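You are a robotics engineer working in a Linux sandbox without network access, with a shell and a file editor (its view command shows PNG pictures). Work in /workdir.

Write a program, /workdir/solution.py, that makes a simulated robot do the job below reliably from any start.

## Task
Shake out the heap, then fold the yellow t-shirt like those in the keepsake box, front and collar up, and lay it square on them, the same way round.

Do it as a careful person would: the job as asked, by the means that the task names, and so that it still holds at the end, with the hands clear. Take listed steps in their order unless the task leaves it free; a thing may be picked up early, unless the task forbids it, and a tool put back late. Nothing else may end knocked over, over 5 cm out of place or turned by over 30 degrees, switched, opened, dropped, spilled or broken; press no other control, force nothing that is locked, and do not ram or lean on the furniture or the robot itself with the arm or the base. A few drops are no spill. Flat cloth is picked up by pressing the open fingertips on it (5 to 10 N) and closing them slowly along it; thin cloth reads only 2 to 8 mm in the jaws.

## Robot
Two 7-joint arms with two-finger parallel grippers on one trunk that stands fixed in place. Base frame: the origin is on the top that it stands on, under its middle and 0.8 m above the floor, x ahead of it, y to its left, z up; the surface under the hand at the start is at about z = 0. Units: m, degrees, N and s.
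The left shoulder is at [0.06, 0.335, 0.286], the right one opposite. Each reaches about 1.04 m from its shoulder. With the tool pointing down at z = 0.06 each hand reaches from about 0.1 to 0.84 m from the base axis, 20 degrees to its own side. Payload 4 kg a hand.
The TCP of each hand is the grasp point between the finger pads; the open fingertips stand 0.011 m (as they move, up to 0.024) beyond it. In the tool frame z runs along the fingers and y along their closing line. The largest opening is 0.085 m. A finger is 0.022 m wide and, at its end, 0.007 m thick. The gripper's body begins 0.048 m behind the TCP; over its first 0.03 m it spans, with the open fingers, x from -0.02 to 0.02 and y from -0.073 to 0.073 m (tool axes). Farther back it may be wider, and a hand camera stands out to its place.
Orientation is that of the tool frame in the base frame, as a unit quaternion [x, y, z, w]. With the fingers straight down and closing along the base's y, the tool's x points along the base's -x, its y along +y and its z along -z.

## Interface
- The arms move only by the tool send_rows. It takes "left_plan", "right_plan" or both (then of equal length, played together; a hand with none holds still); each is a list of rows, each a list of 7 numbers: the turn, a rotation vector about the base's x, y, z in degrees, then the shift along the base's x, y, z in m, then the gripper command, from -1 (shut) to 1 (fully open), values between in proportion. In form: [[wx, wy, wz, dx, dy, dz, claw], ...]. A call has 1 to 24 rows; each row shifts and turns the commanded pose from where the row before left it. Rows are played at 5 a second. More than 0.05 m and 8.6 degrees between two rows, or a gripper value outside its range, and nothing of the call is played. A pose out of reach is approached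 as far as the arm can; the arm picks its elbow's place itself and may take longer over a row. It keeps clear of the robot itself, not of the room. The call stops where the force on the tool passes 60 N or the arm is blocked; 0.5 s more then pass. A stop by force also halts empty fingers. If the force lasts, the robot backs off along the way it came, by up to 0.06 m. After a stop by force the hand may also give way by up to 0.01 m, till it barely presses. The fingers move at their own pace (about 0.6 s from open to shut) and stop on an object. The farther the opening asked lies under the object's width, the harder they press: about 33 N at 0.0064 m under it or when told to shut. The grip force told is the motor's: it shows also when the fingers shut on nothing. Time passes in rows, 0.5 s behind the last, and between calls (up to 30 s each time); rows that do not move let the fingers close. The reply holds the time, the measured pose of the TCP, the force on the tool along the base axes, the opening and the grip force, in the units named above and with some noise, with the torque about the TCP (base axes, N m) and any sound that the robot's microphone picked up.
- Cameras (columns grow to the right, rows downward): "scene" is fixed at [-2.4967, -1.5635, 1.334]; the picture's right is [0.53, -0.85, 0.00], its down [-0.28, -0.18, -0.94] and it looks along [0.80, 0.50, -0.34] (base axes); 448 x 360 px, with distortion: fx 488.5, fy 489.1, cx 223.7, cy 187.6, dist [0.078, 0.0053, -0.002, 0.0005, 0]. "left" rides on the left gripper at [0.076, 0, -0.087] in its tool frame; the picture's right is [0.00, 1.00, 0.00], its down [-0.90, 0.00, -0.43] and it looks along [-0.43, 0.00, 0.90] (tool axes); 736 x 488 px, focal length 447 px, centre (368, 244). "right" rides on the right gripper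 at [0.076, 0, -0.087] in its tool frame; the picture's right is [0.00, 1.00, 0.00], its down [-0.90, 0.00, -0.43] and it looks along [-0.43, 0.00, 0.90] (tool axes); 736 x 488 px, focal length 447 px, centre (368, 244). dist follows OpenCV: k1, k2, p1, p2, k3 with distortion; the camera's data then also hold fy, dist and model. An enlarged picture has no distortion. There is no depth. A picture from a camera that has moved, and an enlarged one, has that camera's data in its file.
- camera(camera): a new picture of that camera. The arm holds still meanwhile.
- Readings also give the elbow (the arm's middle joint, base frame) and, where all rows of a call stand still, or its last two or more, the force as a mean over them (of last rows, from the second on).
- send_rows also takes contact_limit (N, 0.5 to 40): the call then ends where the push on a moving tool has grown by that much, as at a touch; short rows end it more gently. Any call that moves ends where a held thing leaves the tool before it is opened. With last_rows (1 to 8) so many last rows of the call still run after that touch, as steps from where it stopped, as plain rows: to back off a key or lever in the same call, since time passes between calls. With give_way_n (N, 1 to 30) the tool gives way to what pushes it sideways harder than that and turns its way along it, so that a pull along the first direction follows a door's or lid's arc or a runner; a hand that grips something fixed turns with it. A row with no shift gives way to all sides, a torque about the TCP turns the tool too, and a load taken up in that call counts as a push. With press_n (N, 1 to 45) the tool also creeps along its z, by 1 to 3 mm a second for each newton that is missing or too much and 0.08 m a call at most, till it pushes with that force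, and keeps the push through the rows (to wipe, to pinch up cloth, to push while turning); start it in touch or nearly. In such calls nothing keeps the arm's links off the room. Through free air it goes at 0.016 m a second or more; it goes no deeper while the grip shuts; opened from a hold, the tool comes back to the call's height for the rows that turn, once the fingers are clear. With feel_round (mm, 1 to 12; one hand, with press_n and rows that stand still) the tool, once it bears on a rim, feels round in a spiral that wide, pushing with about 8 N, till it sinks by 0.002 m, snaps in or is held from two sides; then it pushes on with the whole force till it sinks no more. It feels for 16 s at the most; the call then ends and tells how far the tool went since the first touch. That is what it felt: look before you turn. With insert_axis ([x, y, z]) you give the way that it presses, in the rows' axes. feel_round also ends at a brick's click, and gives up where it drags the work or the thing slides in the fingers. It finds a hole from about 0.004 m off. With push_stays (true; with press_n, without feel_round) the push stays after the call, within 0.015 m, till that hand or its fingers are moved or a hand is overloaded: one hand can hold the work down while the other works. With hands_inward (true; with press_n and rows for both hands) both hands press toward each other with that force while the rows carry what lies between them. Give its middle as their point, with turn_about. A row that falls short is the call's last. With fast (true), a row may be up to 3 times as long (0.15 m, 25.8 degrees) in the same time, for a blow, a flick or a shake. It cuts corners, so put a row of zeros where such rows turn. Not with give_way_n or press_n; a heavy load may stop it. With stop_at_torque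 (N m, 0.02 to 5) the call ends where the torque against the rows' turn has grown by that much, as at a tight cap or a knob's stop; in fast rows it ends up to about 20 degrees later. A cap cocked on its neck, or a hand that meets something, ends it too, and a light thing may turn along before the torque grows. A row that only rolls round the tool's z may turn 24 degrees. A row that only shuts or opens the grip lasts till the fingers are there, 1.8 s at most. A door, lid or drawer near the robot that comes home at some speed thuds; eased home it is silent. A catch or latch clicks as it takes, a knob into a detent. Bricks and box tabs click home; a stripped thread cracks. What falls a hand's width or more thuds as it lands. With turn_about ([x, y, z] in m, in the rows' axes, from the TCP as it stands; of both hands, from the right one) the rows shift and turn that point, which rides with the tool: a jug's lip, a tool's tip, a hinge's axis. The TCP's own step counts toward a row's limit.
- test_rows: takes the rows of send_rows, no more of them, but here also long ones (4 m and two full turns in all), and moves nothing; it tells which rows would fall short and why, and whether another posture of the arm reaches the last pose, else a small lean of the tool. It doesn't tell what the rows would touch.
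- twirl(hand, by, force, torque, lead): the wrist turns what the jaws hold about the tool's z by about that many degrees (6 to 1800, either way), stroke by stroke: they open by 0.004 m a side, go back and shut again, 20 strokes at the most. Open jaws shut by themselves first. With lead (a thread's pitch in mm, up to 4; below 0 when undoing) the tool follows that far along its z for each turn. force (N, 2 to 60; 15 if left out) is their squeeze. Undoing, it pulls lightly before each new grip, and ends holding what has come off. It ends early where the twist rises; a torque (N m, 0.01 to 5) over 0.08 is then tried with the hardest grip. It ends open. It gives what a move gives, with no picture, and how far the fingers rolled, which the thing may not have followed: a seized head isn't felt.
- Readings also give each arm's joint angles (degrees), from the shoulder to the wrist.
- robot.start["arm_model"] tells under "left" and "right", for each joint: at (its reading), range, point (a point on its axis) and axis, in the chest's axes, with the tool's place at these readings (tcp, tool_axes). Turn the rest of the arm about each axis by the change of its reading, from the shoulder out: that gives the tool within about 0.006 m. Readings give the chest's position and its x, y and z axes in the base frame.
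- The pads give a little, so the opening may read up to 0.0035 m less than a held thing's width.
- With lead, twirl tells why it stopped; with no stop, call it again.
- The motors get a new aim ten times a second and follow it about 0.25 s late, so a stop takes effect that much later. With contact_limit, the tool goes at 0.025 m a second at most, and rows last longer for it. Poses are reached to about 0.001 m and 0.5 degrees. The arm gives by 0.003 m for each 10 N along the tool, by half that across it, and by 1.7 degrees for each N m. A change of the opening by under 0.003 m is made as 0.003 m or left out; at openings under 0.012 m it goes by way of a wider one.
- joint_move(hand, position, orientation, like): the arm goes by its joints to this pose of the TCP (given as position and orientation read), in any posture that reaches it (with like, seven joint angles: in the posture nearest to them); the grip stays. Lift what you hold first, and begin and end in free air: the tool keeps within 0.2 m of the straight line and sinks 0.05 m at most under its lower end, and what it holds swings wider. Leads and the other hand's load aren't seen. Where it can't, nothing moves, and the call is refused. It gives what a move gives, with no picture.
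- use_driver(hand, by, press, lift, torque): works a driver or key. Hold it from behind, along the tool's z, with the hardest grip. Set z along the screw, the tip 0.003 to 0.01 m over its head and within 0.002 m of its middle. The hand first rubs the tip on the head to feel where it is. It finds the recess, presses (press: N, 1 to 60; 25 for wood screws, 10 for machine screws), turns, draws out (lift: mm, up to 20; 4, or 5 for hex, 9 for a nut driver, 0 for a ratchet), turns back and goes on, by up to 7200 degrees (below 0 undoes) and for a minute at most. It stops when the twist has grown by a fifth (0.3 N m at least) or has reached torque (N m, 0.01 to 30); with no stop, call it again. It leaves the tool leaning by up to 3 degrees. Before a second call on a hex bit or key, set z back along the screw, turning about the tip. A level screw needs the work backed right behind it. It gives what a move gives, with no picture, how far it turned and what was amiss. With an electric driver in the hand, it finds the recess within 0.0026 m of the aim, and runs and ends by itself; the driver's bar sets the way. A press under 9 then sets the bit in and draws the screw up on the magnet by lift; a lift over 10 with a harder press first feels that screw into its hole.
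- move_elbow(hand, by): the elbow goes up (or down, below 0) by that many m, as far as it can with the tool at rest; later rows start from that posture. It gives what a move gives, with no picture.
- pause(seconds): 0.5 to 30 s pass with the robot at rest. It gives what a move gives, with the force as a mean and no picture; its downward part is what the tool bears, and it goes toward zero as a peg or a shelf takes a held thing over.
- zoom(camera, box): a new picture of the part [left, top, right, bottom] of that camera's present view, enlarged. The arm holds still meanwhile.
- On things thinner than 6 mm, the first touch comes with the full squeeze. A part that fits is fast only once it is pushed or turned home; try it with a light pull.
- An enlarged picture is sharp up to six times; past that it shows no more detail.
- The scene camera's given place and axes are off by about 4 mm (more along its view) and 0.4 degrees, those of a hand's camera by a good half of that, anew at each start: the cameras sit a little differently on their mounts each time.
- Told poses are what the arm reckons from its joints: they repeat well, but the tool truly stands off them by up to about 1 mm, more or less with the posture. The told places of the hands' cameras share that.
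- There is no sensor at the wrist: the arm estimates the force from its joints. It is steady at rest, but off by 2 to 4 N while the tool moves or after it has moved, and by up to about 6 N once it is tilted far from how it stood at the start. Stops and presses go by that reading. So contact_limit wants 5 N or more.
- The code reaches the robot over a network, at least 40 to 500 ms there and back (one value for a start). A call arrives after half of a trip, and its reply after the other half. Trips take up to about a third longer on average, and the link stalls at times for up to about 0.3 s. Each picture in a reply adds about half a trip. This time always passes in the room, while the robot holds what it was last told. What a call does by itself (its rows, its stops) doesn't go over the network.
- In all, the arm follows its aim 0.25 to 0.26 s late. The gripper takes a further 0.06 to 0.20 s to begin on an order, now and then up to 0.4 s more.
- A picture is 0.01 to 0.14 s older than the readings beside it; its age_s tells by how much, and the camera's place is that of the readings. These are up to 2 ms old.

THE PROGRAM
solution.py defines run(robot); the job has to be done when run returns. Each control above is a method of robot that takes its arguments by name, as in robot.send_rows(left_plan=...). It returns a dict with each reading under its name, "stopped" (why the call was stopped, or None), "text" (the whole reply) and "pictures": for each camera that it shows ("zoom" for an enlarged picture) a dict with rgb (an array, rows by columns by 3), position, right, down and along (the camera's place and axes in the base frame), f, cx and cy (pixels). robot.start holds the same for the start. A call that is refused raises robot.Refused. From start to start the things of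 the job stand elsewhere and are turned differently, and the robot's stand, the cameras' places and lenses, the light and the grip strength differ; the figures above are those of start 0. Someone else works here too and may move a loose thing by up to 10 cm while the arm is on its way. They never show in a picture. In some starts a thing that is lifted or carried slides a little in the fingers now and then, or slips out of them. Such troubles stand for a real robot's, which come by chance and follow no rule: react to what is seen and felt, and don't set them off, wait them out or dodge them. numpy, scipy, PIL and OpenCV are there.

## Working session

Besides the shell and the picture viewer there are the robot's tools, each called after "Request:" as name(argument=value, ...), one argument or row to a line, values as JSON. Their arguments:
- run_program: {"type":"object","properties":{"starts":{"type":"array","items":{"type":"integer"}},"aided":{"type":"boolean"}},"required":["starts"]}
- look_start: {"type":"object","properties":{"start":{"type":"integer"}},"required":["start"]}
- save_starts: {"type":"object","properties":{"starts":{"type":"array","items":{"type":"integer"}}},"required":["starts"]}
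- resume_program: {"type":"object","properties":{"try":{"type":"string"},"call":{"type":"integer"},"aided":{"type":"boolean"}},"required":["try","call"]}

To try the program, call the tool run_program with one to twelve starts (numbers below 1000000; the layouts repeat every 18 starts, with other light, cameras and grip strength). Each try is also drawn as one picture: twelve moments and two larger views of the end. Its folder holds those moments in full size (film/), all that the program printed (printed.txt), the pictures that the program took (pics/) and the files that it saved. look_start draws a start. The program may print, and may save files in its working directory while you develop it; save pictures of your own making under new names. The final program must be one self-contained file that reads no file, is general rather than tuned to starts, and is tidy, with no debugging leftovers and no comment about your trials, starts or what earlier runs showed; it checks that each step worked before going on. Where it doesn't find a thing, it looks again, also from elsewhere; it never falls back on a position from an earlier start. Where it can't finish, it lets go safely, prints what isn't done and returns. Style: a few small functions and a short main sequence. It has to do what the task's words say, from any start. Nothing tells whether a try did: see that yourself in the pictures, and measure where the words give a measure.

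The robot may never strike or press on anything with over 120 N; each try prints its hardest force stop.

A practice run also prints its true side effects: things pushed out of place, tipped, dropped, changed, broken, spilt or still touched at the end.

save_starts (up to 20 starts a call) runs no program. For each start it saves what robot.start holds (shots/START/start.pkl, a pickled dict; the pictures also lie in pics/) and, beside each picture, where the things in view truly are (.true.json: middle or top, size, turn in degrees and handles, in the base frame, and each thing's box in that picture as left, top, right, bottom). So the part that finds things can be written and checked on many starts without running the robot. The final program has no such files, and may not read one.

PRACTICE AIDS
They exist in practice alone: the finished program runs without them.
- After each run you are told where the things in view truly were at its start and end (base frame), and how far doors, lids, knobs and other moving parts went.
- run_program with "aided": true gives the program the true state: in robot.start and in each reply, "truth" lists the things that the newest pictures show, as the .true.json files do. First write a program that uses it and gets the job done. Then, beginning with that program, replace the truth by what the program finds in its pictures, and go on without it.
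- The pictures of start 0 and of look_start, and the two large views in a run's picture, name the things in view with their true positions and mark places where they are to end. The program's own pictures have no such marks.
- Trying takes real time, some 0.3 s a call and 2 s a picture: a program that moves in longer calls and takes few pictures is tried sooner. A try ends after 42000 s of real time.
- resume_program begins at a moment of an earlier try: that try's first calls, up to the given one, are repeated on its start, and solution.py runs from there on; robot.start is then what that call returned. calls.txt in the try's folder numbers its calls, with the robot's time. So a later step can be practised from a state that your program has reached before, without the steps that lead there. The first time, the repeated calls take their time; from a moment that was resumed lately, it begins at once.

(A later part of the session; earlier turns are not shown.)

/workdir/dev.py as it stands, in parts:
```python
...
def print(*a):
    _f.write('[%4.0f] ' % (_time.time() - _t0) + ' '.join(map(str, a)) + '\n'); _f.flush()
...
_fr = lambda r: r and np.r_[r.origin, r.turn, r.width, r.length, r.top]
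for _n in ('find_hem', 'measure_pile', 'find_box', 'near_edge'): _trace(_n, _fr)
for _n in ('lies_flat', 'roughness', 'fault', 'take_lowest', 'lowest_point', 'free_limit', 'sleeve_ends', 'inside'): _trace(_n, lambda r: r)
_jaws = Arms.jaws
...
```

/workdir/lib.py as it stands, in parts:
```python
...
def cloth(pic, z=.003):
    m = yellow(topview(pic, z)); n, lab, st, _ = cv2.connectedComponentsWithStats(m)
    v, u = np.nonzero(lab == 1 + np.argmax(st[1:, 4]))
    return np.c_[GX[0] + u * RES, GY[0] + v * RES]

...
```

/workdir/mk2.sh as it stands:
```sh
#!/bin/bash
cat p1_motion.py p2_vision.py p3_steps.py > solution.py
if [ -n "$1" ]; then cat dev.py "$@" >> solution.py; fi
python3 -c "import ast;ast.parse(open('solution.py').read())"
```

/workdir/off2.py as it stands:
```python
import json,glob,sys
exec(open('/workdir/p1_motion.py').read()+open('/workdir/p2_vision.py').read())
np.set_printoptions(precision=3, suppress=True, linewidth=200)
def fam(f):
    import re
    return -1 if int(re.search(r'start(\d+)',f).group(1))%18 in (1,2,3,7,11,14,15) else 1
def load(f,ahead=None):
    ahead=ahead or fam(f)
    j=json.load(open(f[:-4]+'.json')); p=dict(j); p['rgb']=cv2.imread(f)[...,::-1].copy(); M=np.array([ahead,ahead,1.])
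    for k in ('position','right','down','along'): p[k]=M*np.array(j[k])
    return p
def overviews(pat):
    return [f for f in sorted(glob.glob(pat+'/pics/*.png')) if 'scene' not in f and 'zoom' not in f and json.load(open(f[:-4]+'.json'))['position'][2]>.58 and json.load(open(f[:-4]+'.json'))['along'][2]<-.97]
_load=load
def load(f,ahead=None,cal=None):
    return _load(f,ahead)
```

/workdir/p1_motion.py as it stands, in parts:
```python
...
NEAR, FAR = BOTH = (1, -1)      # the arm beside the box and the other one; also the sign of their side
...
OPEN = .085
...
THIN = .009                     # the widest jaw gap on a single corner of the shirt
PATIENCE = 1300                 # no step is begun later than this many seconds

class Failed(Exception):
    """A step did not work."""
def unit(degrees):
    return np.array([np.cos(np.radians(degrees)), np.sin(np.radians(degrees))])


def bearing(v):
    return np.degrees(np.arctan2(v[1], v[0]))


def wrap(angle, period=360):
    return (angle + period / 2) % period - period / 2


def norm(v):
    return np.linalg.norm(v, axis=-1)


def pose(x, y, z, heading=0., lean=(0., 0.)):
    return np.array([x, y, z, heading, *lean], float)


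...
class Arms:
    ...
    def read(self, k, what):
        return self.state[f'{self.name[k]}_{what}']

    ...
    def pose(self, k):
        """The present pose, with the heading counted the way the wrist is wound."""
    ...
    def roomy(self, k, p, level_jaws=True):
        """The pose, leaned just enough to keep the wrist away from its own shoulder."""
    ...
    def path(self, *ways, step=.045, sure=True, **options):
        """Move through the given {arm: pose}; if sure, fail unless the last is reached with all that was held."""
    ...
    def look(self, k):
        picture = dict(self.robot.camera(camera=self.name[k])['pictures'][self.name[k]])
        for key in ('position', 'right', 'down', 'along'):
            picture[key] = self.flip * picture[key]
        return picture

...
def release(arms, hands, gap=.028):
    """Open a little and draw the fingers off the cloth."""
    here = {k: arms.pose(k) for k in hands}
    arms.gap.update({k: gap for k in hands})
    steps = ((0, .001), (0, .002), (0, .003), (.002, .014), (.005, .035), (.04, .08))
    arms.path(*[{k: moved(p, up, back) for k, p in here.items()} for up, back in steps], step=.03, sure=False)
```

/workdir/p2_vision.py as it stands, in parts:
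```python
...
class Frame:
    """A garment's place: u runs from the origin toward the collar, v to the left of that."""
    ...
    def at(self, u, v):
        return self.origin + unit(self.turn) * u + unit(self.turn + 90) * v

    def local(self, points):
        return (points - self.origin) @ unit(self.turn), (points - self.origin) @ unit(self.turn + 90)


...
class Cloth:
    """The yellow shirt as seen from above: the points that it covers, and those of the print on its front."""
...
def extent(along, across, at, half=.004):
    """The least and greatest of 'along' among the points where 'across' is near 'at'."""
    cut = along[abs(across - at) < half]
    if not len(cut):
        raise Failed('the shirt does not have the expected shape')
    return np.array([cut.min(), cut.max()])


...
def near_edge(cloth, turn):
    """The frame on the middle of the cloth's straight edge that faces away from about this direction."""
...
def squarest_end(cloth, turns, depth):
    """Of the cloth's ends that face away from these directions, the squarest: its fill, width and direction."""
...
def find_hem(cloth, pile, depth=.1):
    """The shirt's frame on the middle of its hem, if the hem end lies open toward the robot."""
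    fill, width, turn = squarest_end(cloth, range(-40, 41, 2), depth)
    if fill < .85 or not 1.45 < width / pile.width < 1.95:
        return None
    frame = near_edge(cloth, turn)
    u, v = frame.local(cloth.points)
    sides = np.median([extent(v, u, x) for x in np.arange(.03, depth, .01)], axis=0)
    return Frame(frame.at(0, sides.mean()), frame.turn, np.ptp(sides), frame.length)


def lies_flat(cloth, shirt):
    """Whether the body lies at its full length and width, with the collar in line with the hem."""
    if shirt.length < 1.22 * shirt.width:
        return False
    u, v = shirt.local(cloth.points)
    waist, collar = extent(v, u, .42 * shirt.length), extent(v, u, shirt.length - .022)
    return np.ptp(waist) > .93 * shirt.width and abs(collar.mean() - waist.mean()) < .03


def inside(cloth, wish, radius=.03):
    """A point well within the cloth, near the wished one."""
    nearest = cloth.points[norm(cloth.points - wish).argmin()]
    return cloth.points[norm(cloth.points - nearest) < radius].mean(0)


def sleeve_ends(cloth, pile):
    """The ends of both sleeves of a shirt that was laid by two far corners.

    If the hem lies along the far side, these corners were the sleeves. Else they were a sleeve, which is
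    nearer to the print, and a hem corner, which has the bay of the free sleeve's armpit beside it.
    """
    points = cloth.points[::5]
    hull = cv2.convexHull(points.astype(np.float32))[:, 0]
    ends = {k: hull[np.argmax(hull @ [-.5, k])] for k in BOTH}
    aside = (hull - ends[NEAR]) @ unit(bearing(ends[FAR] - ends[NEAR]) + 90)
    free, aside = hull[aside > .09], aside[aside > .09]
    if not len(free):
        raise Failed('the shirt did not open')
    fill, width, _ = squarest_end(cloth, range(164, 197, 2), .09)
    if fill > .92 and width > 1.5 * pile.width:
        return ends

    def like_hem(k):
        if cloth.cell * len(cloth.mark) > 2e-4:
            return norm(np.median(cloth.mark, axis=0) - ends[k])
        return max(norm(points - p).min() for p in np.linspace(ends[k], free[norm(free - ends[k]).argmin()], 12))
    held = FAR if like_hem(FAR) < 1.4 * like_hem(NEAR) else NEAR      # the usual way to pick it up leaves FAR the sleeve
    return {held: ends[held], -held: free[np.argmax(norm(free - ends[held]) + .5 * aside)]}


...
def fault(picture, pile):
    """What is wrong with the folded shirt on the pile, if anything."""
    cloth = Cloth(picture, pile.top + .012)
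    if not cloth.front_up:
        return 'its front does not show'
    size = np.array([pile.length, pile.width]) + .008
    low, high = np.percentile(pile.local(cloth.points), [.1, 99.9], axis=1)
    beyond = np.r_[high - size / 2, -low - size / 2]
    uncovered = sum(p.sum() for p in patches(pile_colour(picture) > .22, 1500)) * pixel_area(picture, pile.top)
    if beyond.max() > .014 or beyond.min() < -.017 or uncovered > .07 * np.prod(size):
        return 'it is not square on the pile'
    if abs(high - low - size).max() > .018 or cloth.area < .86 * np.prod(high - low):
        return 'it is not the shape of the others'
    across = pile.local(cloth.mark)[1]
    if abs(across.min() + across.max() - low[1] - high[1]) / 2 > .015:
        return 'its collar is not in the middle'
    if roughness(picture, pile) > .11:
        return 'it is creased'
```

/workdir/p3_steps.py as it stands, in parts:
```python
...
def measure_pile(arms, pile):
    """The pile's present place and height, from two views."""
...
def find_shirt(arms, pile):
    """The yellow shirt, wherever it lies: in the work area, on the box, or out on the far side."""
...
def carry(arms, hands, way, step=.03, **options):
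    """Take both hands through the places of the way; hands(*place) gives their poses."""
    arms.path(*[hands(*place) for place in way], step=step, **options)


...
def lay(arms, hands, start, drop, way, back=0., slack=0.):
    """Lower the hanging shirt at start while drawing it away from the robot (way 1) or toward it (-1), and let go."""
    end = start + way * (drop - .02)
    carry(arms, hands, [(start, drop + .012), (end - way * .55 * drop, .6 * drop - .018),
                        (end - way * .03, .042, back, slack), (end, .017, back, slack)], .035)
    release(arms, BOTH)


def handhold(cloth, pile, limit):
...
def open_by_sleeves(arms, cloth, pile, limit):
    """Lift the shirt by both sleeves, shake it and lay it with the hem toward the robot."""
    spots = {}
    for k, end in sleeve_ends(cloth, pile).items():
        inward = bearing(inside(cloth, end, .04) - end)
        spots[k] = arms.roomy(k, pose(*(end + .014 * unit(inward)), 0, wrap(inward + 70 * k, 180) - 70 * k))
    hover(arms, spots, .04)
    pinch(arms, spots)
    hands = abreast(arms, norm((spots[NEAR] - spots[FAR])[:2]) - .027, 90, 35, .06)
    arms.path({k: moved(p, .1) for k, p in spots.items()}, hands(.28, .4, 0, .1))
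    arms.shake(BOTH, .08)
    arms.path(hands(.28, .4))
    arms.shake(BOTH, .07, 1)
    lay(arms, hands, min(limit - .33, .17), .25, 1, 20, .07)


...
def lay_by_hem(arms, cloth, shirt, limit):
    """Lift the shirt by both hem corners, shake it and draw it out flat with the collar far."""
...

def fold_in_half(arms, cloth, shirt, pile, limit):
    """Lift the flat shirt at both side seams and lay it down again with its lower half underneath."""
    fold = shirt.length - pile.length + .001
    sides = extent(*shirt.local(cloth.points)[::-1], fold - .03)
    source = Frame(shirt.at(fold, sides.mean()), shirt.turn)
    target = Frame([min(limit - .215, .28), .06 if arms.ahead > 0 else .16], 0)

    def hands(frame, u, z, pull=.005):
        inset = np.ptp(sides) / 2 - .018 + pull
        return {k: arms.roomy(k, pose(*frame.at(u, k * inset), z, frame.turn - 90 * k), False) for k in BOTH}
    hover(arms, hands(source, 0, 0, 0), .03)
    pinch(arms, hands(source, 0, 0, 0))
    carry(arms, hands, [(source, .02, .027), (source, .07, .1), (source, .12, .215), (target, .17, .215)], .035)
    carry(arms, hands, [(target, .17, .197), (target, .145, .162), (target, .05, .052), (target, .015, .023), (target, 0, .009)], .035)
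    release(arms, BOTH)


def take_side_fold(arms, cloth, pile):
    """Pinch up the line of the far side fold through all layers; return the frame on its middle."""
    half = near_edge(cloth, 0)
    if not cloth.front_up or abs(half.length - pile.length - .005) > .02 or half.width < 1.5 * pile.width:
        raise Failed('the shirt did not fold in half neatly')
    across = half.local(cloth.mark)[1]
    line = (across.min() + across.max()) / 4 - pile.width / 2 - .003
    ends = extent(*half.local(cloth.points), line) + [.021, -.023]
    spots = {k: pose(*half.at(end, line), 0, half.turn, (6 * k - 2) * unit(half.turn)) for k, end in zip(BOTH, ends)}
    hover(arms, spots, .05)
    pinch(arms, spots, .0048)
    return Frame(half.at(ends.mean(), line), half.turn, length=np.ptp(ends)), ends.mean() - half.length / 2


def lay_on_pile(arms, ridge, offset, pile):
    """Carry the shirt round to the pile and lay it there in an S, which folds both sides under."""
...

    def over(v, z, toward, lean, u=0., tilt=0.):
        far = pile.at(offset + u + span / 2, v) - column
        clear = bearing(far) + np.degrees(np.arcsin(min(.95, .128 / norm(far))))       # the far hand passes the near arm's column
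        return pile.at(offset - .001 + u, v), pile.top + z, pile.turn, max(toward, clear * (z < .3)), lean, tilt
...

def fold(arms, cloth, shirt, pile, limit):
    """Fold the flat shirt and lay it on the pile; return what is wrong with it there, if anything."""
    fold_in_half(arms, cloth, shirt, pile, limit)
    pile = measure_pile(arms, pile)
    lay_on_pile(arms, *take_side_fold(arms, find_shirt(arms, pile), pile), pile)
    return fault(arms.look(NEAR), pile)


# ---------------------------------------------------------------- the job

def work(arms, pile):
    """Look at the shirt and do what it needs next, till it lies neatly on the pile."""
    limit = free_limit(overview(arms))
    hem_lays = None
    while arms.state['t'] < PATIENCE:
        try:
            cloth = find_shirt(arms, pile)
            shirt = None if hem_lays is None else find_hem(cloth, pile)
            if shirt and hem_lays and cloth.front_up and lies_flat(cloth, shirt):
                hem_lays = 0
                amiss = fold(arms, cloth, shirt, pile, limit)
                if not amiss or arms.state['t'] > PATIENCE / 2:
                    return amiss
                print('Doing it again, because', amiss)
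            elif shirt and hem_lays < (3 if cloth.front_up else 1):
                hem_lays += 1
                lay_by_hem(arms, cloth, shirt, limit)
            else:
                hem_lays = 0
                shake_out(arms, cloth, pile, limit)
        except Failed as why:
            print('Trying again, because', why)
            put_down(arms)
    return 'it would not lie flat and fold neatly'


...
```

View /workdir/my/a.png

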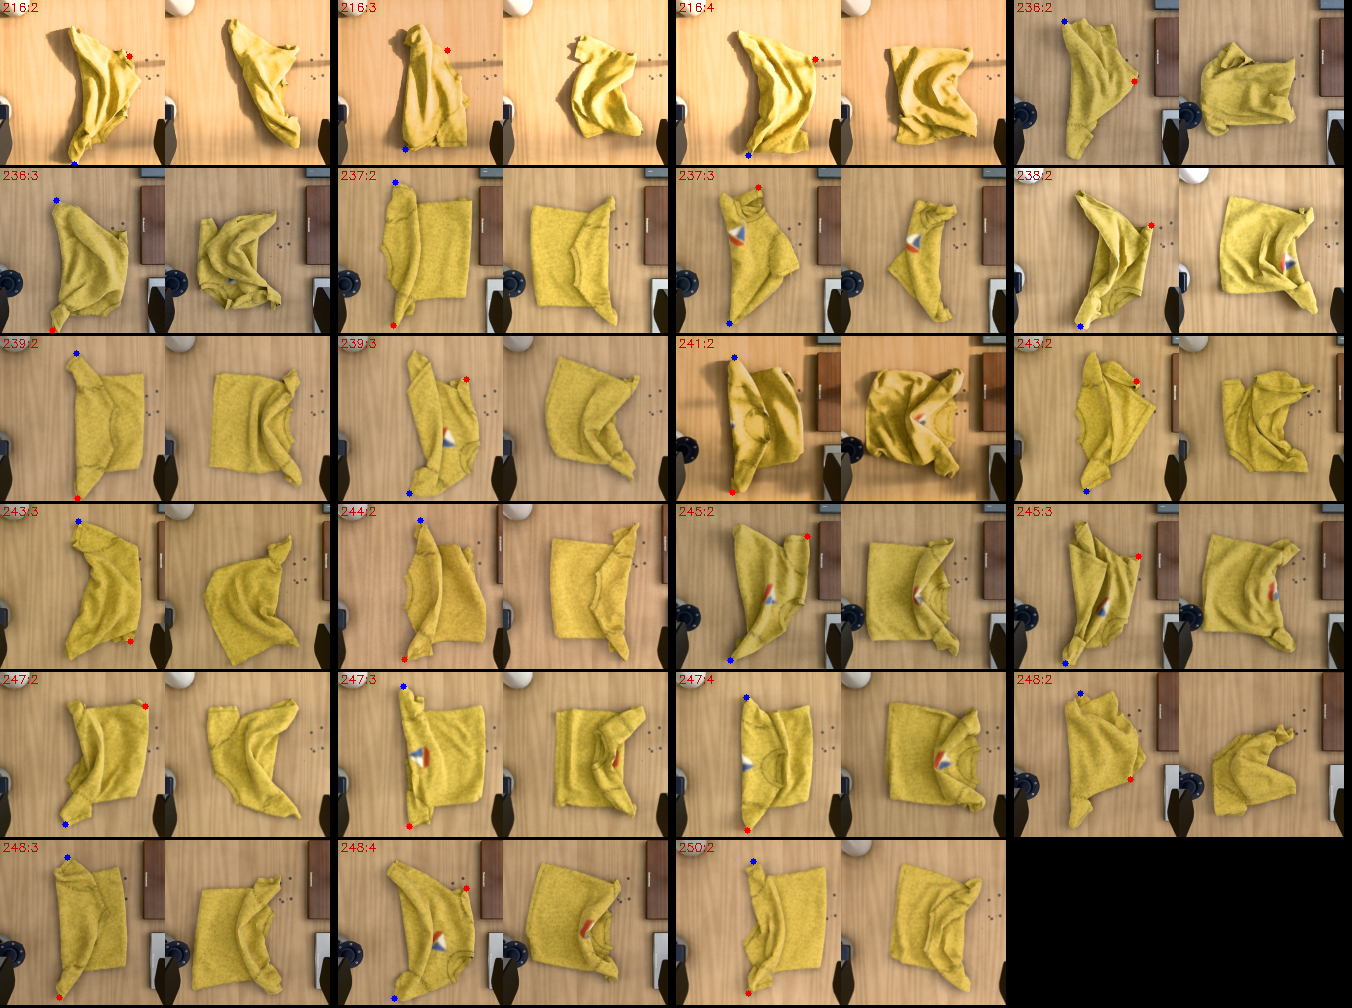

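```bash
cd /workdir && cp p2_vision.py my/p2_034.py && cp p3_steps.py my/p3_034.py && python3 - <<'E'
s=open('p2_vision.py').read()
a=s[s.index("def lies_flat"):s.index("def inside(")]
b='''def on_print(cloth, turn):
    """The frame on the middle of the print, which lies on the shirt's centre line."""
    frame = Frame((0, 0), turn)
    return Frame(frame.at(*np.percentile(frame.local(cloth.mark), [.5, 99.5], axis=1).mean(0)), turn)


def flat_body(cloth, hem, askew):
    """The frame on the print, along the body, if the shirt lies at its full size and at most askew degrees off its hem."""
    if not cloth.front_up or hem.length < 1.22 * hem.width:
        return None
    u, v = hem.local(cloth.points)
    places = np.linspace(.11, .41, 12) * hem.length
    sides = np.array([extent(v, u, x) for x in places])
    chest = on_print(cloth, hem.turn).origin
    turn = bearing(chest - hem.at(places.mean(), sides.mean()))
    if np.ptp(sides[-1]) > .93 * hem.width and abs(turn - hem.turn) < askew:
        return Frame(chest, turn)


'''
s=s.replace(a,b)
s=s.replace("""    across = pile.local(cloth.mark)[1]
    if abs(across.min() + across.max() - low[1] - high[1]) / 2 > .015:""","""    if abs(pile.local(on_print(cloth, pile.turn).origin)[1] - (low[1] + high[1]) / 2) > .016:""")
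open('p2_vision.py','w').write(s)

s=open('p3_steps.py').read()
a=s[s.index("def fold_in_half"):s.index("    target = Frame([min(limit - .215")]
b='''def fold_in_half(arms, cloth, body, pile, limit):
    """Lift the flat shirt at both side seams and lay it down again with its lower half underneath."""
    u, v = body.local(cloth.points)
    fold = u.max() - pile.length - .003
    sides = extent(v, u, fold - .03)
    source = Frame(body.at(fold, sides.mean()), body.turn)
'''
s=s.replace(a,b)
a=s[s.index("def take_side_fold"):s.index("    spots = {k: pose(*half.at(end, line)")]
b='''def take_side_fold(arms, cloth, pile, shoulder):
    """Pinch up the line of the far side fold through all layers; the shoulder ends that far beyond the print.

    Return the frame between the hands, and how far its middle lies from that of the shirt's length.
    """
    half = near_edge(cloth, 0)
    if not cloth.front_up or abs(half.length - pile.length - .005) > .02 or half.width < 1.5 * pile.width:
        raise Failed('the shirt did not fold in half neatly')
    chest, middle = half.local(on_print(cloth, half.turn).origin)
    line = middle + .002 - pile.width / 2
    low, high = extent(*half.local(cloth.points), line) + [.021, -.021]
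    if high < low + SPACE - .007:
        raise Failed('the shirt folded in half askew')
    ends = np.array([low, max(low + SPACE, min(high, chest + shoulder - .011))])
'''
s=s.replace(a,b)
a=s[s.index("    def over(v, z"):s.index("    release(arms, BOTH)\n    arms.gap = {k: OPEN for k in BOTH}\n    arms.path({FAR: pose(column")]
b='''    def over(v, z, toward, lean, u=0., tilt=0., twist=0.):
        far = pile.at(offset + u + span / 2, v) - column
        clear = bearing(far) + np.degrees(np.arcsin(min(.95, .128 / norm(far))))       # the far hand passes the near arm's column
        return pile.at(offset - .001 + u, v), pile.top + z, pile.turn + twist, max(toward, clear * (z < .3)), lean, tilt
    carry(arms, hands, [(ridge.at(0, .012), .027, ridge.turn, 180, 8), (ridge.at(0, .03), .33, ridge.turn, 130, 30),
                        (column + [.27, -.05], .385, 0, 100, 60), (column + [.19, .15], .385, 0, 102, 75),
                        over(-.01, .337, 112, 75, .1), over(-.064, .313, 122, 75)], .045)
    arms.robot.pause(seconds=2)
    carry(arms, hands, [over(-.046, .282, 120, 76, .006, .01), over(edge + .01, edge + .05, 108, 85, .008, .018)], .012)
    carry(arms, hands, [over(edge - .015, edge + .045, 110, 82, .008, .018), over(.037, .103, 114, 76, .005, .01),
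                        over(-.024, .042, 122, 62, twist=1), over(.034 - edge, .025, 128, 55, twist=2),
                        over(.023 - edge, .015, 130, 52, twist=2)], .015, sure=False)
'''
s=s.replace(a,b)
a=s[s.index("def fold(arms"):s.index("# ---------------------------------------------------------------- the job")]
b='''def fold(arms, cloth, body, pile, limit):
    """Fold the flat shirt and lay it on the pile; return what is wrong with it there, if anything."""
    shoulder = np.mean([extent(*body.local(cloth.points), k * pile.width / 2)[1] for k in BOTH])
    fold_in_half(arms, cloth, body, pile, limit)
    pile = measure_pile(arms, pile)
    lay_on_pile(arms, *take_side_fold(arms, find_shirt(arms, pile), pile, shoulder), pile)
    return fault(arms.look(NEAR), pile)


'''
s=s.replace(a,b)
a=s[s.index("            shirt = None if hem_lays"):s.index("            else:\n                hem_lays = 0\n                shake_out")]
b='''            hem = None if hem_lays is None else find_hem(cloth, pile)
            body = hem and hem_lays and flat_body(cloth, hem, 2.3 + 2.2 * hem_lays)
            if body:
                hem_lays = 0
                amiss = fold(arms, cloth, body, pile, limit)
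                if not amiss or arms.state['t'] > PATIENCE / 2:
                    return amiss
                print('Doing it again, because', amiss)
            elif hem and hem_lays < (3 if cloth.front_up else 1):
                hem_lays += 1
                lay_by_hem(arms, cloth, hem, limit)
'''
s=s.replace(a,b)
s=s.replace("""        inward = bearing(inside(cloth, end, .04) - end)
        spots[k] = arms.roomy(k, pose(*(end + .014 * unit(inward)), 0, wrap(inward + 70 * k, 180) - 70 * k))
""","""        inward = bearing(inside(cloth, end, .04) - end)
        spot = np.minimum(end + .014 * unit(inward), [limit - .047, 1])
        spots[k] = arms.roomy(k, pose(*spot, 0, wrap(inward + 70 * k, 180) - 70 * k))
""")
open('p3_steps.py','w').write(s)
s=open('p1_motion.py').read()
s=s.replace("PATIENCE = 1300 ","SPACE = .133                    # the least distance between the hands when one's camera points at the other\nPATIENCE = 1300 ")
open('p1_motion.py','w').write(s)
s=open('dev.py').read()
s=s.replace("('find_hem', 'measure_pile', 'find_box', 'near_edge')","('find_hem', 'flat_body', 'measure_pile', 'find_box', 'near_edge')").replace("('lies_flat', 'roughness'","('roughness'")
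open('dev.py','w').write(s)
E
grep -h "hover:" runs/03[2-4]*/log.txt | python3 -c "
import sys,re,numpy as np
X=[]
for l in sys.stdin:
    m=re.findall(r'[+-]1:\[([^\]]*)\]\[([^\]]*)\]',l); P=[np.array(x[0].split(),float) for x in m]
    if abs(P[0][2]-.04)<.003 and abs(P[1][2]-.04)<.003 and 'gap0.04' in l: X.append(max(P[0][0],P[1][0]))
print(np.sort(X).round(3))"; grep -h free_limit runs/03[2-4]*/log.txt | awk '{print substr($NF,1,5)}' | sort | uniq -c
cat > ss.py <<'E'
exec(open('off2.py').read())
pile=Frame((0,0),0,.171,.19)
SS={'237:2','239:2','241:2','244:2','247:2','247:3','247:4','248:3','250:2','243:2'}; Q={'236:2','248:2','216:3','216:2'}
for d in [x for a in sys.argv[1:] for x in sorted(glob.glob('runs/'+a))]:
    L=open(d+'/log.txt').read().split('\n'); ov=sorted(overviews(d),key=lambda f:int(f.split('/')[-1].split('_')[0])); n=-1; m=0
    for l in L:
        if ' overview:' in l: n+=1
        if '>> sleeve_ends' in l:
            m+=1; name=d.split('start')[1]+':%d'%m; c=Cloth(load(ov[n]),.006)
            hull=cv2.convexHull(c.points[::5].astype(np.float32))[:,0]; ends={k:hull[np.argmax(hull@[-.5,k])] for k in BOTH}
            fr=Frame((ends[1]+ends[-1])/2,bearing(ends[1]-ends[-1])-90); u,v=fr.local(c.points); h=norm(ends[1]-ends[-1])/2
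            f1=squarest_end(c,range(164,197,2),.09); f2=squarest_end(c,range(150,211,2),.06)
            print(name,'SS' if name in SS else '??' if name in Q else '  ','A %.3f'%c.area,'f %.2f w %.2f | f %.2f w %.2f t %d'%(*f1[:2],*f2),'depth %.2f behind %.3f'%(u.max(),u.min()),'cv %+.3f'%v[u>.1].mean(),'mk',np.round(fr.local(np.median(c.mark,0)),2) if c.cell*len(c.mark)>2e-4 else '')
E
python3 ss.py '034*' '033*'
```

```text
[0.194 0.197 0.198 0.198 0.237 0.24  0.254 0.256 0.262 0.269 0.289 0.311
 0.312 0.329 0.338 0.35  0.358 0.359 0.36  0.363 0.366 0.367 0.367 0.367
 0.369 0.37  0.37  0.371 0.371 0.371 0.372 0.372 0.373 0.373 0.374 0.376
 0.379 0.38  0.38  0.381 0.383 0.383 0.386 0.387 0.388 0.389 0.389 0.393
 0.393 0.395 0.395 0.396 0.399 0.399 0.4   0.401 0.402 0.403 0.404 0.404
 0.405 0.406 0.41  0.411 0.412 0.416 0.417 0.419 0.419 0.419 0.421 0.422
 0.424 0.426 0.426 0.426 0.427 0.428 0.429 0.43  0.432 0.432 0.434 0.435
 0.435 0.436 0.439 0.439 0.443 0.444 0.444 0.447 0.449 0.455 0.458 0.461]
     14 0.440
      2 0.445
      1 0.485
      2 0.490
      1 0.495
      3 0.535
      5 0.540
      5 0.545
      1 0.550
216:1    A 0.039 f 0.69 w 0.32 | f 0.80 w 0.27 t 206 depth 0.17 behind -0.015 cv +0.005 mk [ 0.09 -0.01]
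216:2 ?? A 0.047 f 0.75 w 0.32 | f 0.78 w 0.28 t 160 depth 0.20 behind -0.022 cv +0.026 mk 
216:3 ?? A 0.056 f 0.78 w 0.31 | f 0.80 w 0.25 t 176 depth 0.19 behind -0.027 cv -0.056 mk 
216:4    A 0.054 f 0.89 w 0.30 | f 0.86 w 0.30 t 174 depth 0.23 behind -0.005 cv -0.026 mk [0.1  0.04]
236:1    A 0.067 f 0.89 w 0.31 | f 0.90 w 0.30 t 178 depth 0.23 behind -0.004 cv -0.014 mk [ 0.15 -0.05]
236:2 ?? A 0.055 f 0.74 w 0.25 | f 0.85 w 0.23 t 204 depth 0.21 behind -0.022 cv +0.055 mk 
236:3    A 0.060 f 0.94 w 0.27 | f 0.92 w 0.27 t 172 depth 0.22 behind -0.011 cv -0.007 mk 
237:1    A 0.060 f 0.81 w 0.31 | f 0.82 w 0.24 t 200 depth 0.20 behind -0.014 cv +0.052 mk [0.08 0.01]
237:2 SS A 0.080 f 0.98 w 0.31 | f 1.00 w 0.31 t 176 depth 0.23 behind -0.046 cv +0.021 mk 
237:3    A 0.053 f 0.72 w 0.31 | f 0.92 w 0.29 t 210 depth 0.22 behind -0.008 cv +0.012 mk 
237:4    A 0.057 f 0.71 w 0.30 | f 0.84 w 0.30 t 210 depth 0.22 behind -0.018 cv +0.016 mk 
238:1    A 0.058 f 0.85 w 0.33 | f 0.84 w 0.32 t 170 depth 0.21 behind -0.016 cv +0.051 mk [ 0.12 -0.01]
238:2    A 0.053 f 0.85 w 0.30 | f 0.88 w 0.27 t 170 depth 0.22 behind -0.020 cv -0.003 mk 
239:1    A 0.057 f 0.84 w 0.32 | f 0.85 w 0.31 t 170 depth 0.22 behind -0.010 cv +0.006 mk [ 0.13 -0.04]
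239:2 SS A 0.067 f 0.97 w 0.29 | f 0.99 w 0.29 t 178 depth 0.20 behind -0.032 cv +0.015 mk 
239:3    A 0.063 f 0.88 w 0.31 | f 0.88 w 0.29 t 190 depth 0.20 behind -0.021 cv -0.027 mk [ 0.11 -0.05]
241:1    A 0.064 f 0.89 w 0.30 | f 0.91 w 0.30 t 172 depth 0.23 behind -0.015 cv -0.020 mk [ 0.11 -0.05]
241:2 SS A 0.065 f 0.94 w 0.29 | f 0.91 w 0.29 t 190 depth 0.21 behind -0.021 cv +0.018 mk 
243:1    A 0.060 f 0.84 w 0.32 | f 0.84 w 0.32 t 172 depth 0.19 behind -0.036 cv +0.052 mk [ 0.1  -0.02]
243:2 SS A 0.058 f 0.66 w 0.27 | f 0.83 w 0.33 t 150 depth 0.20 behind -0.047 cv +0.029 mk 
243:3    A 0.062 f 0.90 w 0.33 | f 0.92 w 0.31 t 178 depth 0.20 behind -0.021 cv +0.006 mk 
243:4    A 0.047 f 0.74 w 0.35 | f 0.81 w 0.30 t 210 depth 0.12 behind -0.059 cv -0.021 mk 
244:1    A 0.063 f 0.83 w 0.34 | f 0.85 w 0.24 t 184 depth 0.22 behind -0.019 cv +0.029 mk 
244:2 SS A 0.068 f 0.92 w 0.31 | f 0.92 w 0.31 t 192 depth 0.23 behind -0.030 cv -0.014 mk 
245:1    A 0.064 f 0.83 w 0.34 | f 0.86 w 0.32 t 170 depth 0.23 behind -0.007 cv +0.017 mk [ 0.11 -0.03]
245:2    A 0.064 f 0.82 w 0.33 | f 0.83 w 0.25 t 182 depth 0.22 behind -0.013 cv +0.035 mk [ 0.11 -0.01]
245:3    A 0.058 f 0.90 w 0.30 | f 0.91 w 0.29 t 166 depth 0.20 behind -0.016 cv +0.004 mk [ 0.1  -0.05]
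247:1    A 0.071 f 0.88 w 0.32 | f 0.89 w 0.31 t 174 depth 0.24 behind -0.020 cv -0.009 mk [ 0.13 -0.05]
247:2 SS A 0.067 f 0.91 w 0.31 | f 0.93 w 0.30 t 174 depth 0.22 behind -0.025 cv +0.047 mk 
247:3 SS A 0.076 f 0.96 w 0.30 | f 0.97 w 0.30 t 178 depth 0.24 behind -0.016 cv -0.000 mk [0.04 0.  ]
247:4 SS A 0.065 f 0.94 w 0.30 | f 0.95 w 0.30 t 180 depth 0.20 behind -0.021 cv +0.025 mk 
248:1    A 0.060 f 0.80 w 0.33 | f 0.88 w 0.23 t 178 depth 0.21 behind -0.024 cv +0.035 mk [ 0.1  -0.02]
248:2 ?? A 0.061 f 0.83 w 0.28 | f 0.92 w 0.26 t 208 depth 0.21 behind -0.045 cv +0.040 mk 
248:3 SS A 0.065 f 0.97 w 0.30 | f 0.98 w 0.30 t 184 depth 0.19 behind -0.039 cv +0.025 mk 
248:4    A 0.071 f 0.85 w 0.30 | f 0.90 w 0.26 t 186 depth 0.24 behind -0.025 cv -0.013 mk [ 0.13 -0.04]
250:1    A 0.055 f 0.82 w 0.29 | f 0.86 w 0.26 t 164 depth 0.22 behind -0.020 cv -0.005 mk [ 0.1  -0.06]
250:2 SS A 0.072 f 0.97 w 0.31 | f 0.98 w 0.31 t 178 depth 0.22 behind -0.026 cv +0.033 mk 
216:1    A 0.052 f 0.76 w 0.24 | f 0.84 w 0.24 t 160 depth 0.24 behind -0.022 cv -0.020 mk [0.11 0.  ]
216:2 ?? A 0.046 f 0.68 w 0.21 | f 0.79 w 0.18 t 206 depth 0.22 behind -0.024 cv +0.027 mk [0.06 0.09]
217:1    A 0.058 f 0.83 w 0.35 | f 0.84 w 0.22 t 186 depth 0.22 behind -0.011 cv +0.032 mk [ 0.11 -0.02]
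218:1    A 0.059 f 0.85 w 0.28 | f 0.90 w 0.26 t 168 depth 0.22 behind -0.018 cv -0.015 mk [ 0.11 -0.06]
221:1    A 0.055 f 0.83 w 0.34 | f 0.84 w 0.32 t 164 depth 0.24 behind -0.006 cv +0.006 mk 
222:1    A 0.058 f 0.82 w 0.34 | f 0.85 w 0.23 t 182 depth 0.22 behind -0.014 cv +0.023 mk [ 0.12 -0.03]
223:1    A 0.066 f 0.88 w 0.30 | f 0.87 w 0.30 t 176 depth 0.22 behind -0.014 cv -0.008 mk [ 0.12 -0.04]
224:1    A 0.054 f 0.82 w 0.34 | f 0.84 w 0.27 t 178 depth 0.21 behind -0.003 cv +0.048 mk 
227:1    A 0.057 f 0.81 w 0.33 | f 0.84 w 0.30 t 170 depth 0.22 behind -0.016 cv +0.028 mk [ 0.11 -0.03]
228:1    A 0.058 f 0.84 w 0.32 | f 0.85 w 0.31 t 168 depth 0.21 behind -0.022 cv +0.038 mk [ 0.12 -0.02]
230:1    A 0.058 f 0.81 w 0.33 | f 0.85 w 0.24 t 180 depth 0.22 behind -0.013 cv +0.060 mk [ 0.11 -0.01]
231:1    A 0.057 f 0.81 w 0.34 | f 0.84 w 0.22 t 184 depth 0.22 behind -0.016 cv +0.040 mk [ 0.11 -0.02]
233:1    A 0.062 f 0.86 w 0.30 | f 0.88 w 0.24 t 176 depth 0.19 behind -0.042 cv -0.016 mk [ 0.1  -0.07]
```

```bash
cd /workdir && python3 - <<'E'
s=open('p3_steps.py').read()
s=s.replace("spot = np.minimum(end + .014 * unit(inward), [limit - .047, 1])","spot = inside(cloth, np.minimum(end + .013 * unit(inward), [limit - .042, 1]), .009)")
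open('p3_steps.py','w').write(s)
s=open('p2_vision.py').read()
s=s.replace("if fill > .92 and width > 1.5 * pile.width:","if fill > .905 and width > 1.5 * pile.width:")
s=s.replace("""    held = FAR if like_hem(FAR) < 1.4 * like_hem(NEAR) else NEAR      # the usual way to pick it up leaves FAR the sleeve
""","""    held = FAR if like_hem(FAR) < 1.4 * like_hem(NEAR) else NEAR
""").replace("""    nearer to the print, and a hem corner, which has the bay of the free sleeve's armpit beside it.
""","""    nearer to the print, and a hem corner, which has the bay of the free sleeve's armpit beside it.
    In doubt the far hand had the sleeve, as it takes the lowest end first.
""")
s=s.replace("""    if fill < .85 or not 1.45 < width / pile.width < 1.95:
        return None
    frame = near_edge(cloth, turn)
    u, v = frame.local(cloth.points)
    sides = np.median([extent(v, u, x) for x in np.arange(.03, depth, .01)], axis=0)
    return Frame(frame.at(0, sides.mean()), frame.turn, np.ptp(sides), frame.length)
""","""    if fill < .85 or not 1.45 < width / pile.width < 1.95:
        return None
    frame = near_edge(cloth, turn)
    u, v = frame.local(cloth.points)
    sides = np.median([extent(v, u, x) for x in np.arange(.03, depth, .01)], axis=0)
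    if frame.length > 1.13 * pile.length:
        return Frame(frame.at(0, sides.mean()), frame.turn, np.ptp(sides), frame.length)
""")
open('p2_vision.py','w').write(s)
E
cat > chk35.py <<'E'
exec(open('off2.py').read()); import pickle
pile=Frame((0,0),0,.171,.19)
for name,a,b,f in pickle.load(open('my/flats.pkl','rb')):
    c=Cloth(load(a),.006); hem=find_hem(c,pile); body=flat_body(c,hem,20)
    sh=np.mean([extent(*body.local(c.points), k * pile.width / 2)[1] for k in BOTH])
    h=Cloth(load(b),.006); half=near_edge(h,0); chest,middle=half.local(on_print(h,half.turn).origin); line=middle+.002-pile.width/2
    low,high=extent(*half.local(h.points),line)+[.021,-.021]; far=max(low+SPACE,min(high,chest+sh-.011))
    print(name,'askew %+.1f'%(body.turn-hem.turn),'tip %.3f sh %.3f'%(body.local(c.points)[0].max(),sh),'line %.3f low %.3f high %.3f far %.3f span %.3f'%(line,low,high,far,far-low),'FAIL' if high<low+SPACE-.007 else '', 'hem!' if find_hem(h,pile) else '')
E
python3 chk35.py
```

```text
034:216 askew -3.0 tip 0.127 sh 0.103 line -0.083 low 0.021 high 0.152 far 0.154 span 0.133  
034:236 askew -7.9 tip 0.128 sh 0.107 line -0.089 low 0.021 high 0.151 far 0.154 span 0.133  
034:237 askew -1.3 tip 0.126 sh 0.104 line -0.084 low 0.023 high 0.160 far 0.160 span 0.137  
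034:238 askew +3.1 tip 0.129 sh 0.103 line -0.084 low 0.021 high 0.169 far 0.155 span 0.135  
034:238 askew +0.2 tip 0.127 sh 0.106 line -0.083 low 0.021 high 0.167 far 0.162 span 0.142  
034:239 askew -13.2 tip 0.126 sh 0.103 line -0.091 low 0.022 high 0.158 far 0.155 span 0.133  
034:241 askew -7.0 tip 0.131 sh 0.110 line -0.073 low 0.018 high 0.162 far 0.160 span 0.142  
034:241 askew +2.8 tip 0.132 sh 0.110 line -0.088 low 0.021 high 0.156 far 0.156 span 0.135  
034:243 askew +5.3 tip 0.130 sh 0.105 line -0.092 low 0.021 high 0.160 far 0.154 span 0.133  
034:244 askew -0.7 tip 0.130 sh 0.107 line -0.081 low 0.019 high 0.166 far 0.152 span 0.133  
034:244 askew -10.8 tip 0.133 sh 0.111 line -0.074 low 0.019 high 0.180 far 0.157 span 0.138  
034:245 askew -1.5 tip 0.131 sh 0.109 line -0.082 low 0.023 high 0.166 far 0.165 span 0.142  
034:245 askew -1.4 tip 0.125 sh 0.105 line -0.094 low 0.021 high 0.163 far 0.163 span 0.142  
034:247 askew -3.4 tip 0.129 sh 0.106 line -0.064 low 0.023 high 0.158 far 0.158 span 0.136  
034:248 askew -4.2 tip 0.127 sh 0.105 line -0.104 low 0.023 high 0.167 far 0.159 span 0.137  
034:250 askew -6.3 tip 0.130 sh 0.109 line -0.075 low 0.021 high 0.167 far 0.158 span 0.137  
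034:250 askew +2.4 tip 0.130 sh 0.112 line -0.097 low 0.021 high 0.166 far 0.156 span 0.135  
033:217 askew +2.3 tip 0.134 sh 0.108 line -0.078 low 0.022 high 0.166 far 0.163 span 0.141  
033:218 askew -7.2 tip 0.130 sh 0.109 line -0.094 low 0.022 high 0.158 far 0.158 span 0.135  
033:221 askew -5.2 tip 0.124 sh 0.106 line -0.079 low 0.022 high 0.157 far 0.155 span 0.133  
033:222 askew -0.3 tip 0.127 sh 0.109 line -0.081 low 0.025 high 0.167 far 0.167 span 0.143  
033:223 askew -1.9 tip 0.130 sh 0.104 line -0.095 low 0.020 high 0.160 far 0.154 span 0.134  
033:224 askew +1.6 tip 0.128 sh 0.102 line -0.079 low 0.021 high 0.157 far 0.157 span 0.137  
033:227 askew +3.5 tip 0.127 sh 0.102 line -0.088 low 0.021 high 0.160 far 0.154 span 0.133  
033:228 askew +3.8 tip 0.129 sh 0.104 line -0.081 low 0.021 high 0.160 far 0.156 span 0.135  
033:230 askew +1.0 tip 0.130 sh 0.107 line -0.089 low 0.021 high 0.168 far 0.166 span 0.144  
033:231 askew -1.6 tip 0.127 sh 0.104 line -0.075 low 0.021 high 0.160 far 0.154 span 0.133  
033:233 askew -1.3 tip 0.121 sh 0.100 line -0.087 low 0.019 high 0.164 far 0.164 span 0.145  
```

```bash
cd /workdir && python3 - <<'E'
s=open('p3_steps.py').read()
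s=s.replace("chest + shoulder - .011","chest + shoulder - .009")
a="""    carry(arms, hands, [(ridge.at(0, .012), .027, ridge.turn, 180, 8), (ridge.at(0, .03), .33, ridge.turn, 130, 30),
                        (column + [.27, -.05], .385, 0, 100, 60), (column + [.19, .15], .385, 0, 102, 75),
"""
b="""    carry(arms, hands, [(ridge.at(0, .012), .027, ridge.turn, 180, 8), (ridge.at(0, .03), .33, ridge.turn, 130, 30)], .025)
    carry(arms, hands, [(column + [.27, -.05], .385, 0, 100, 60), (column + [.19, .15], .385, 0, 102, 75),
"""
assert a in s; s=s.replace(a,b)
open('p3_steps.py','w').write(s)
E
cat > d0.py <<'E'
PATIENCE = 470
_fault = fault
def fault(*a):
    _fault(*a)
E
./mk2.sh d0.py && tail -5 solution.py && grep -c flat_body solution.py; sed -n '/^def take_side_fold/,/^def run/p' p3_steps.py
```

```text
Arms.jaws = _j
PATIENCE = 470
_fault = fault
def fault(*a):
    _fault(*a)
3
def take_side_fold(arms, cloth, pile, shoulder):
    """Pinch up the line of the far side fold through all layers; the shoulder ends that far beyond the print.

    Return the frame between the hands, and how far its middle lies from that of the shirt's length.
    """
    half = near_edge(cloth, 0)
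    if not cloth.front_up or abs(half.length - pile.length - .005) > .02 or half.width < 1.5 * pile.width:
        raise Failed('the shirt did not fold in half neatly')
    chest, middle = half.local(on_print(cloth, half.turn).origin)
    line = middle + .002 - pile.width / 2
    low, high = extent(*half.local(cloth.points), line) + [.021, -.021]
    if high < low + SPACE - .007:
        raise Failed('the shirt folded in half askew')
    ends = np.array([low, max(low + SPACE, min(high, chest + shoulder - .009))])
    spots = {k: pose(*half.at(end, line), 0, half.turn, (6 * k - 2) * unit(half.turn)) for k, end in zip(BOTH, ends)}
    hover(arms, spots, .05)
    pinch(arms, spots, .0048)
    return Frame(half.at(ends.mean(), line), half.turn, length=np.ptp(ends)), ends.mean() - half.length / 2


def lay_on_pile(arms, ridge, offset, pile):
    """Carry the shirt round to the pile and lay it there in an S, which folds both sides under."""
    edge, span, column = pile.width / 2, ridge.length + .004, arms.shoulder[NEAR][:2]

    def hands(at, z, turn, toward, lean, tilt=0.):
        near = pose(*(at - unit(turn) * span / 2), z + tilt, turn, unit(turn) * 8)
        while norm(moved(near, back=.33)[:3] - arms.shoulder[NEAR]) < .275:
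            near += [*(.00013 * unit(turn)), 0, 0, *unit(turn)]
        far = pose(*(at + unit(turn) * span / 2 - unit(toward) * .004 * np.sin(np.radians(lean))), z, turn, unit(toward) * lean)
        return {NEAR: near, FAR: far}

    def over(v, z, toward, lean, u=0., tilt=0., twist=0.):
        far = pile.at(offset + u + span / 2, v) - column
        clear = bearing(far) + np.degrees(np.arcsin(min(.95, .128 / norm(far))))       # the far hand passes the near arm's column
        return pile.at(offset - .001 + u, v), pile.top + z, pile.turn + twist, max(toward, clear * (z < .3)), lean, tilt
    carry(arms, hands, [(ridge.at(0, .012), .027, ridge.turn, 180, 8), (ridge.at(0, .03), .33, ridge.turn, 130, 30)], .025)
    carry(arms, hands, [(column + [.27, -.05], .385, 0, 100, 60), (column + [.19, .15], .385, 0, 102, 75),
                        over(-.01, .337, 112, 75, .1), over(-.064, .313, 122, 75)], .045)
    arms.robot.pause(seconds=2)
    carry(arms, hands, [over(-.046, .282, 120, 76, .006, .01), over(edge + .01, edge + .05, 108, 85, .008, .018)], .012)
    carry(arms, hands, [over(edge - .015, edge + .045, 110, 82, .008, .018), over(.037, .103, 114, 76, .005, .01),
                        over(-.024, .042, 122, 62, twist=1), over(.034 - edge, .025, 128, 55, twist=2),
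                        over(.023 - edge, .015, 130, 52, twist=2)], .015, sure=False)
    release(arms, BOTH)
    arms.gap = {k: OPEN for k in BOTH}
    arms.path({FAR: pose(column[0] + .26, .15, .25, 0, (0, 30)), NEAR: over_pile(pile)}, sure=False)


def fold(arms, cloth, body, pile, limit):
    """Fold the flat shirt and lay it on the pile; return what is wrong with it there, if anything."""
    shoulder = np.mean([extent(*body.local(cloth.points), k * pile.width / 2)[1] for k in BOTH])
    fold_in_half(arms, cloth, body, pile, limit)
    pile = measure_pile(arms, pile)
    lay_on_pile(arms, *take_side_fold(arms, find_shirt(arms, pile), pile, shoulder), pile)
    return fault(arms.look(NEAR), pile)


# ---------------------------------------------------------------- the job

def work(arms, pile):
    """Look at the shirt and do what it needs next, till it lies neatly on the pile."""
    limit = free_limit(overview(arms))
    hem_lays = None
    while arms.state['t'] < PATIENCE:
        try:
            cloth = find_shirt(arms, pile)
            hem = None if hem_lays is None else find_hem(cloth, pile)
            body = hem and hem_lays and flat_body(cloth, hem, 2.3 + 2.2 * hem_lays)
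            if body:
                hem_lays = 0
                amiss = fold(arms, cloth, body, pile, limit)
                if not amiss or arms.state['t'] > PATIENCE / 2:
                    return amiss
                print('Doing it again, because', amiss)
            elif hem and hem_lays < (3 if cloth.front_up else 1):
                hem_lays += 1
                lay_by_hem(arms, cloth, hem, limit)
            else:
                hem_lays = 0
                shake_out(arms, cloth, pile, limit)
        except Failed as why:
            print('Trying again, because', why)
            put_down(arms)
    return 'it would not lie flat and fold neatly'


def run(robot):
```

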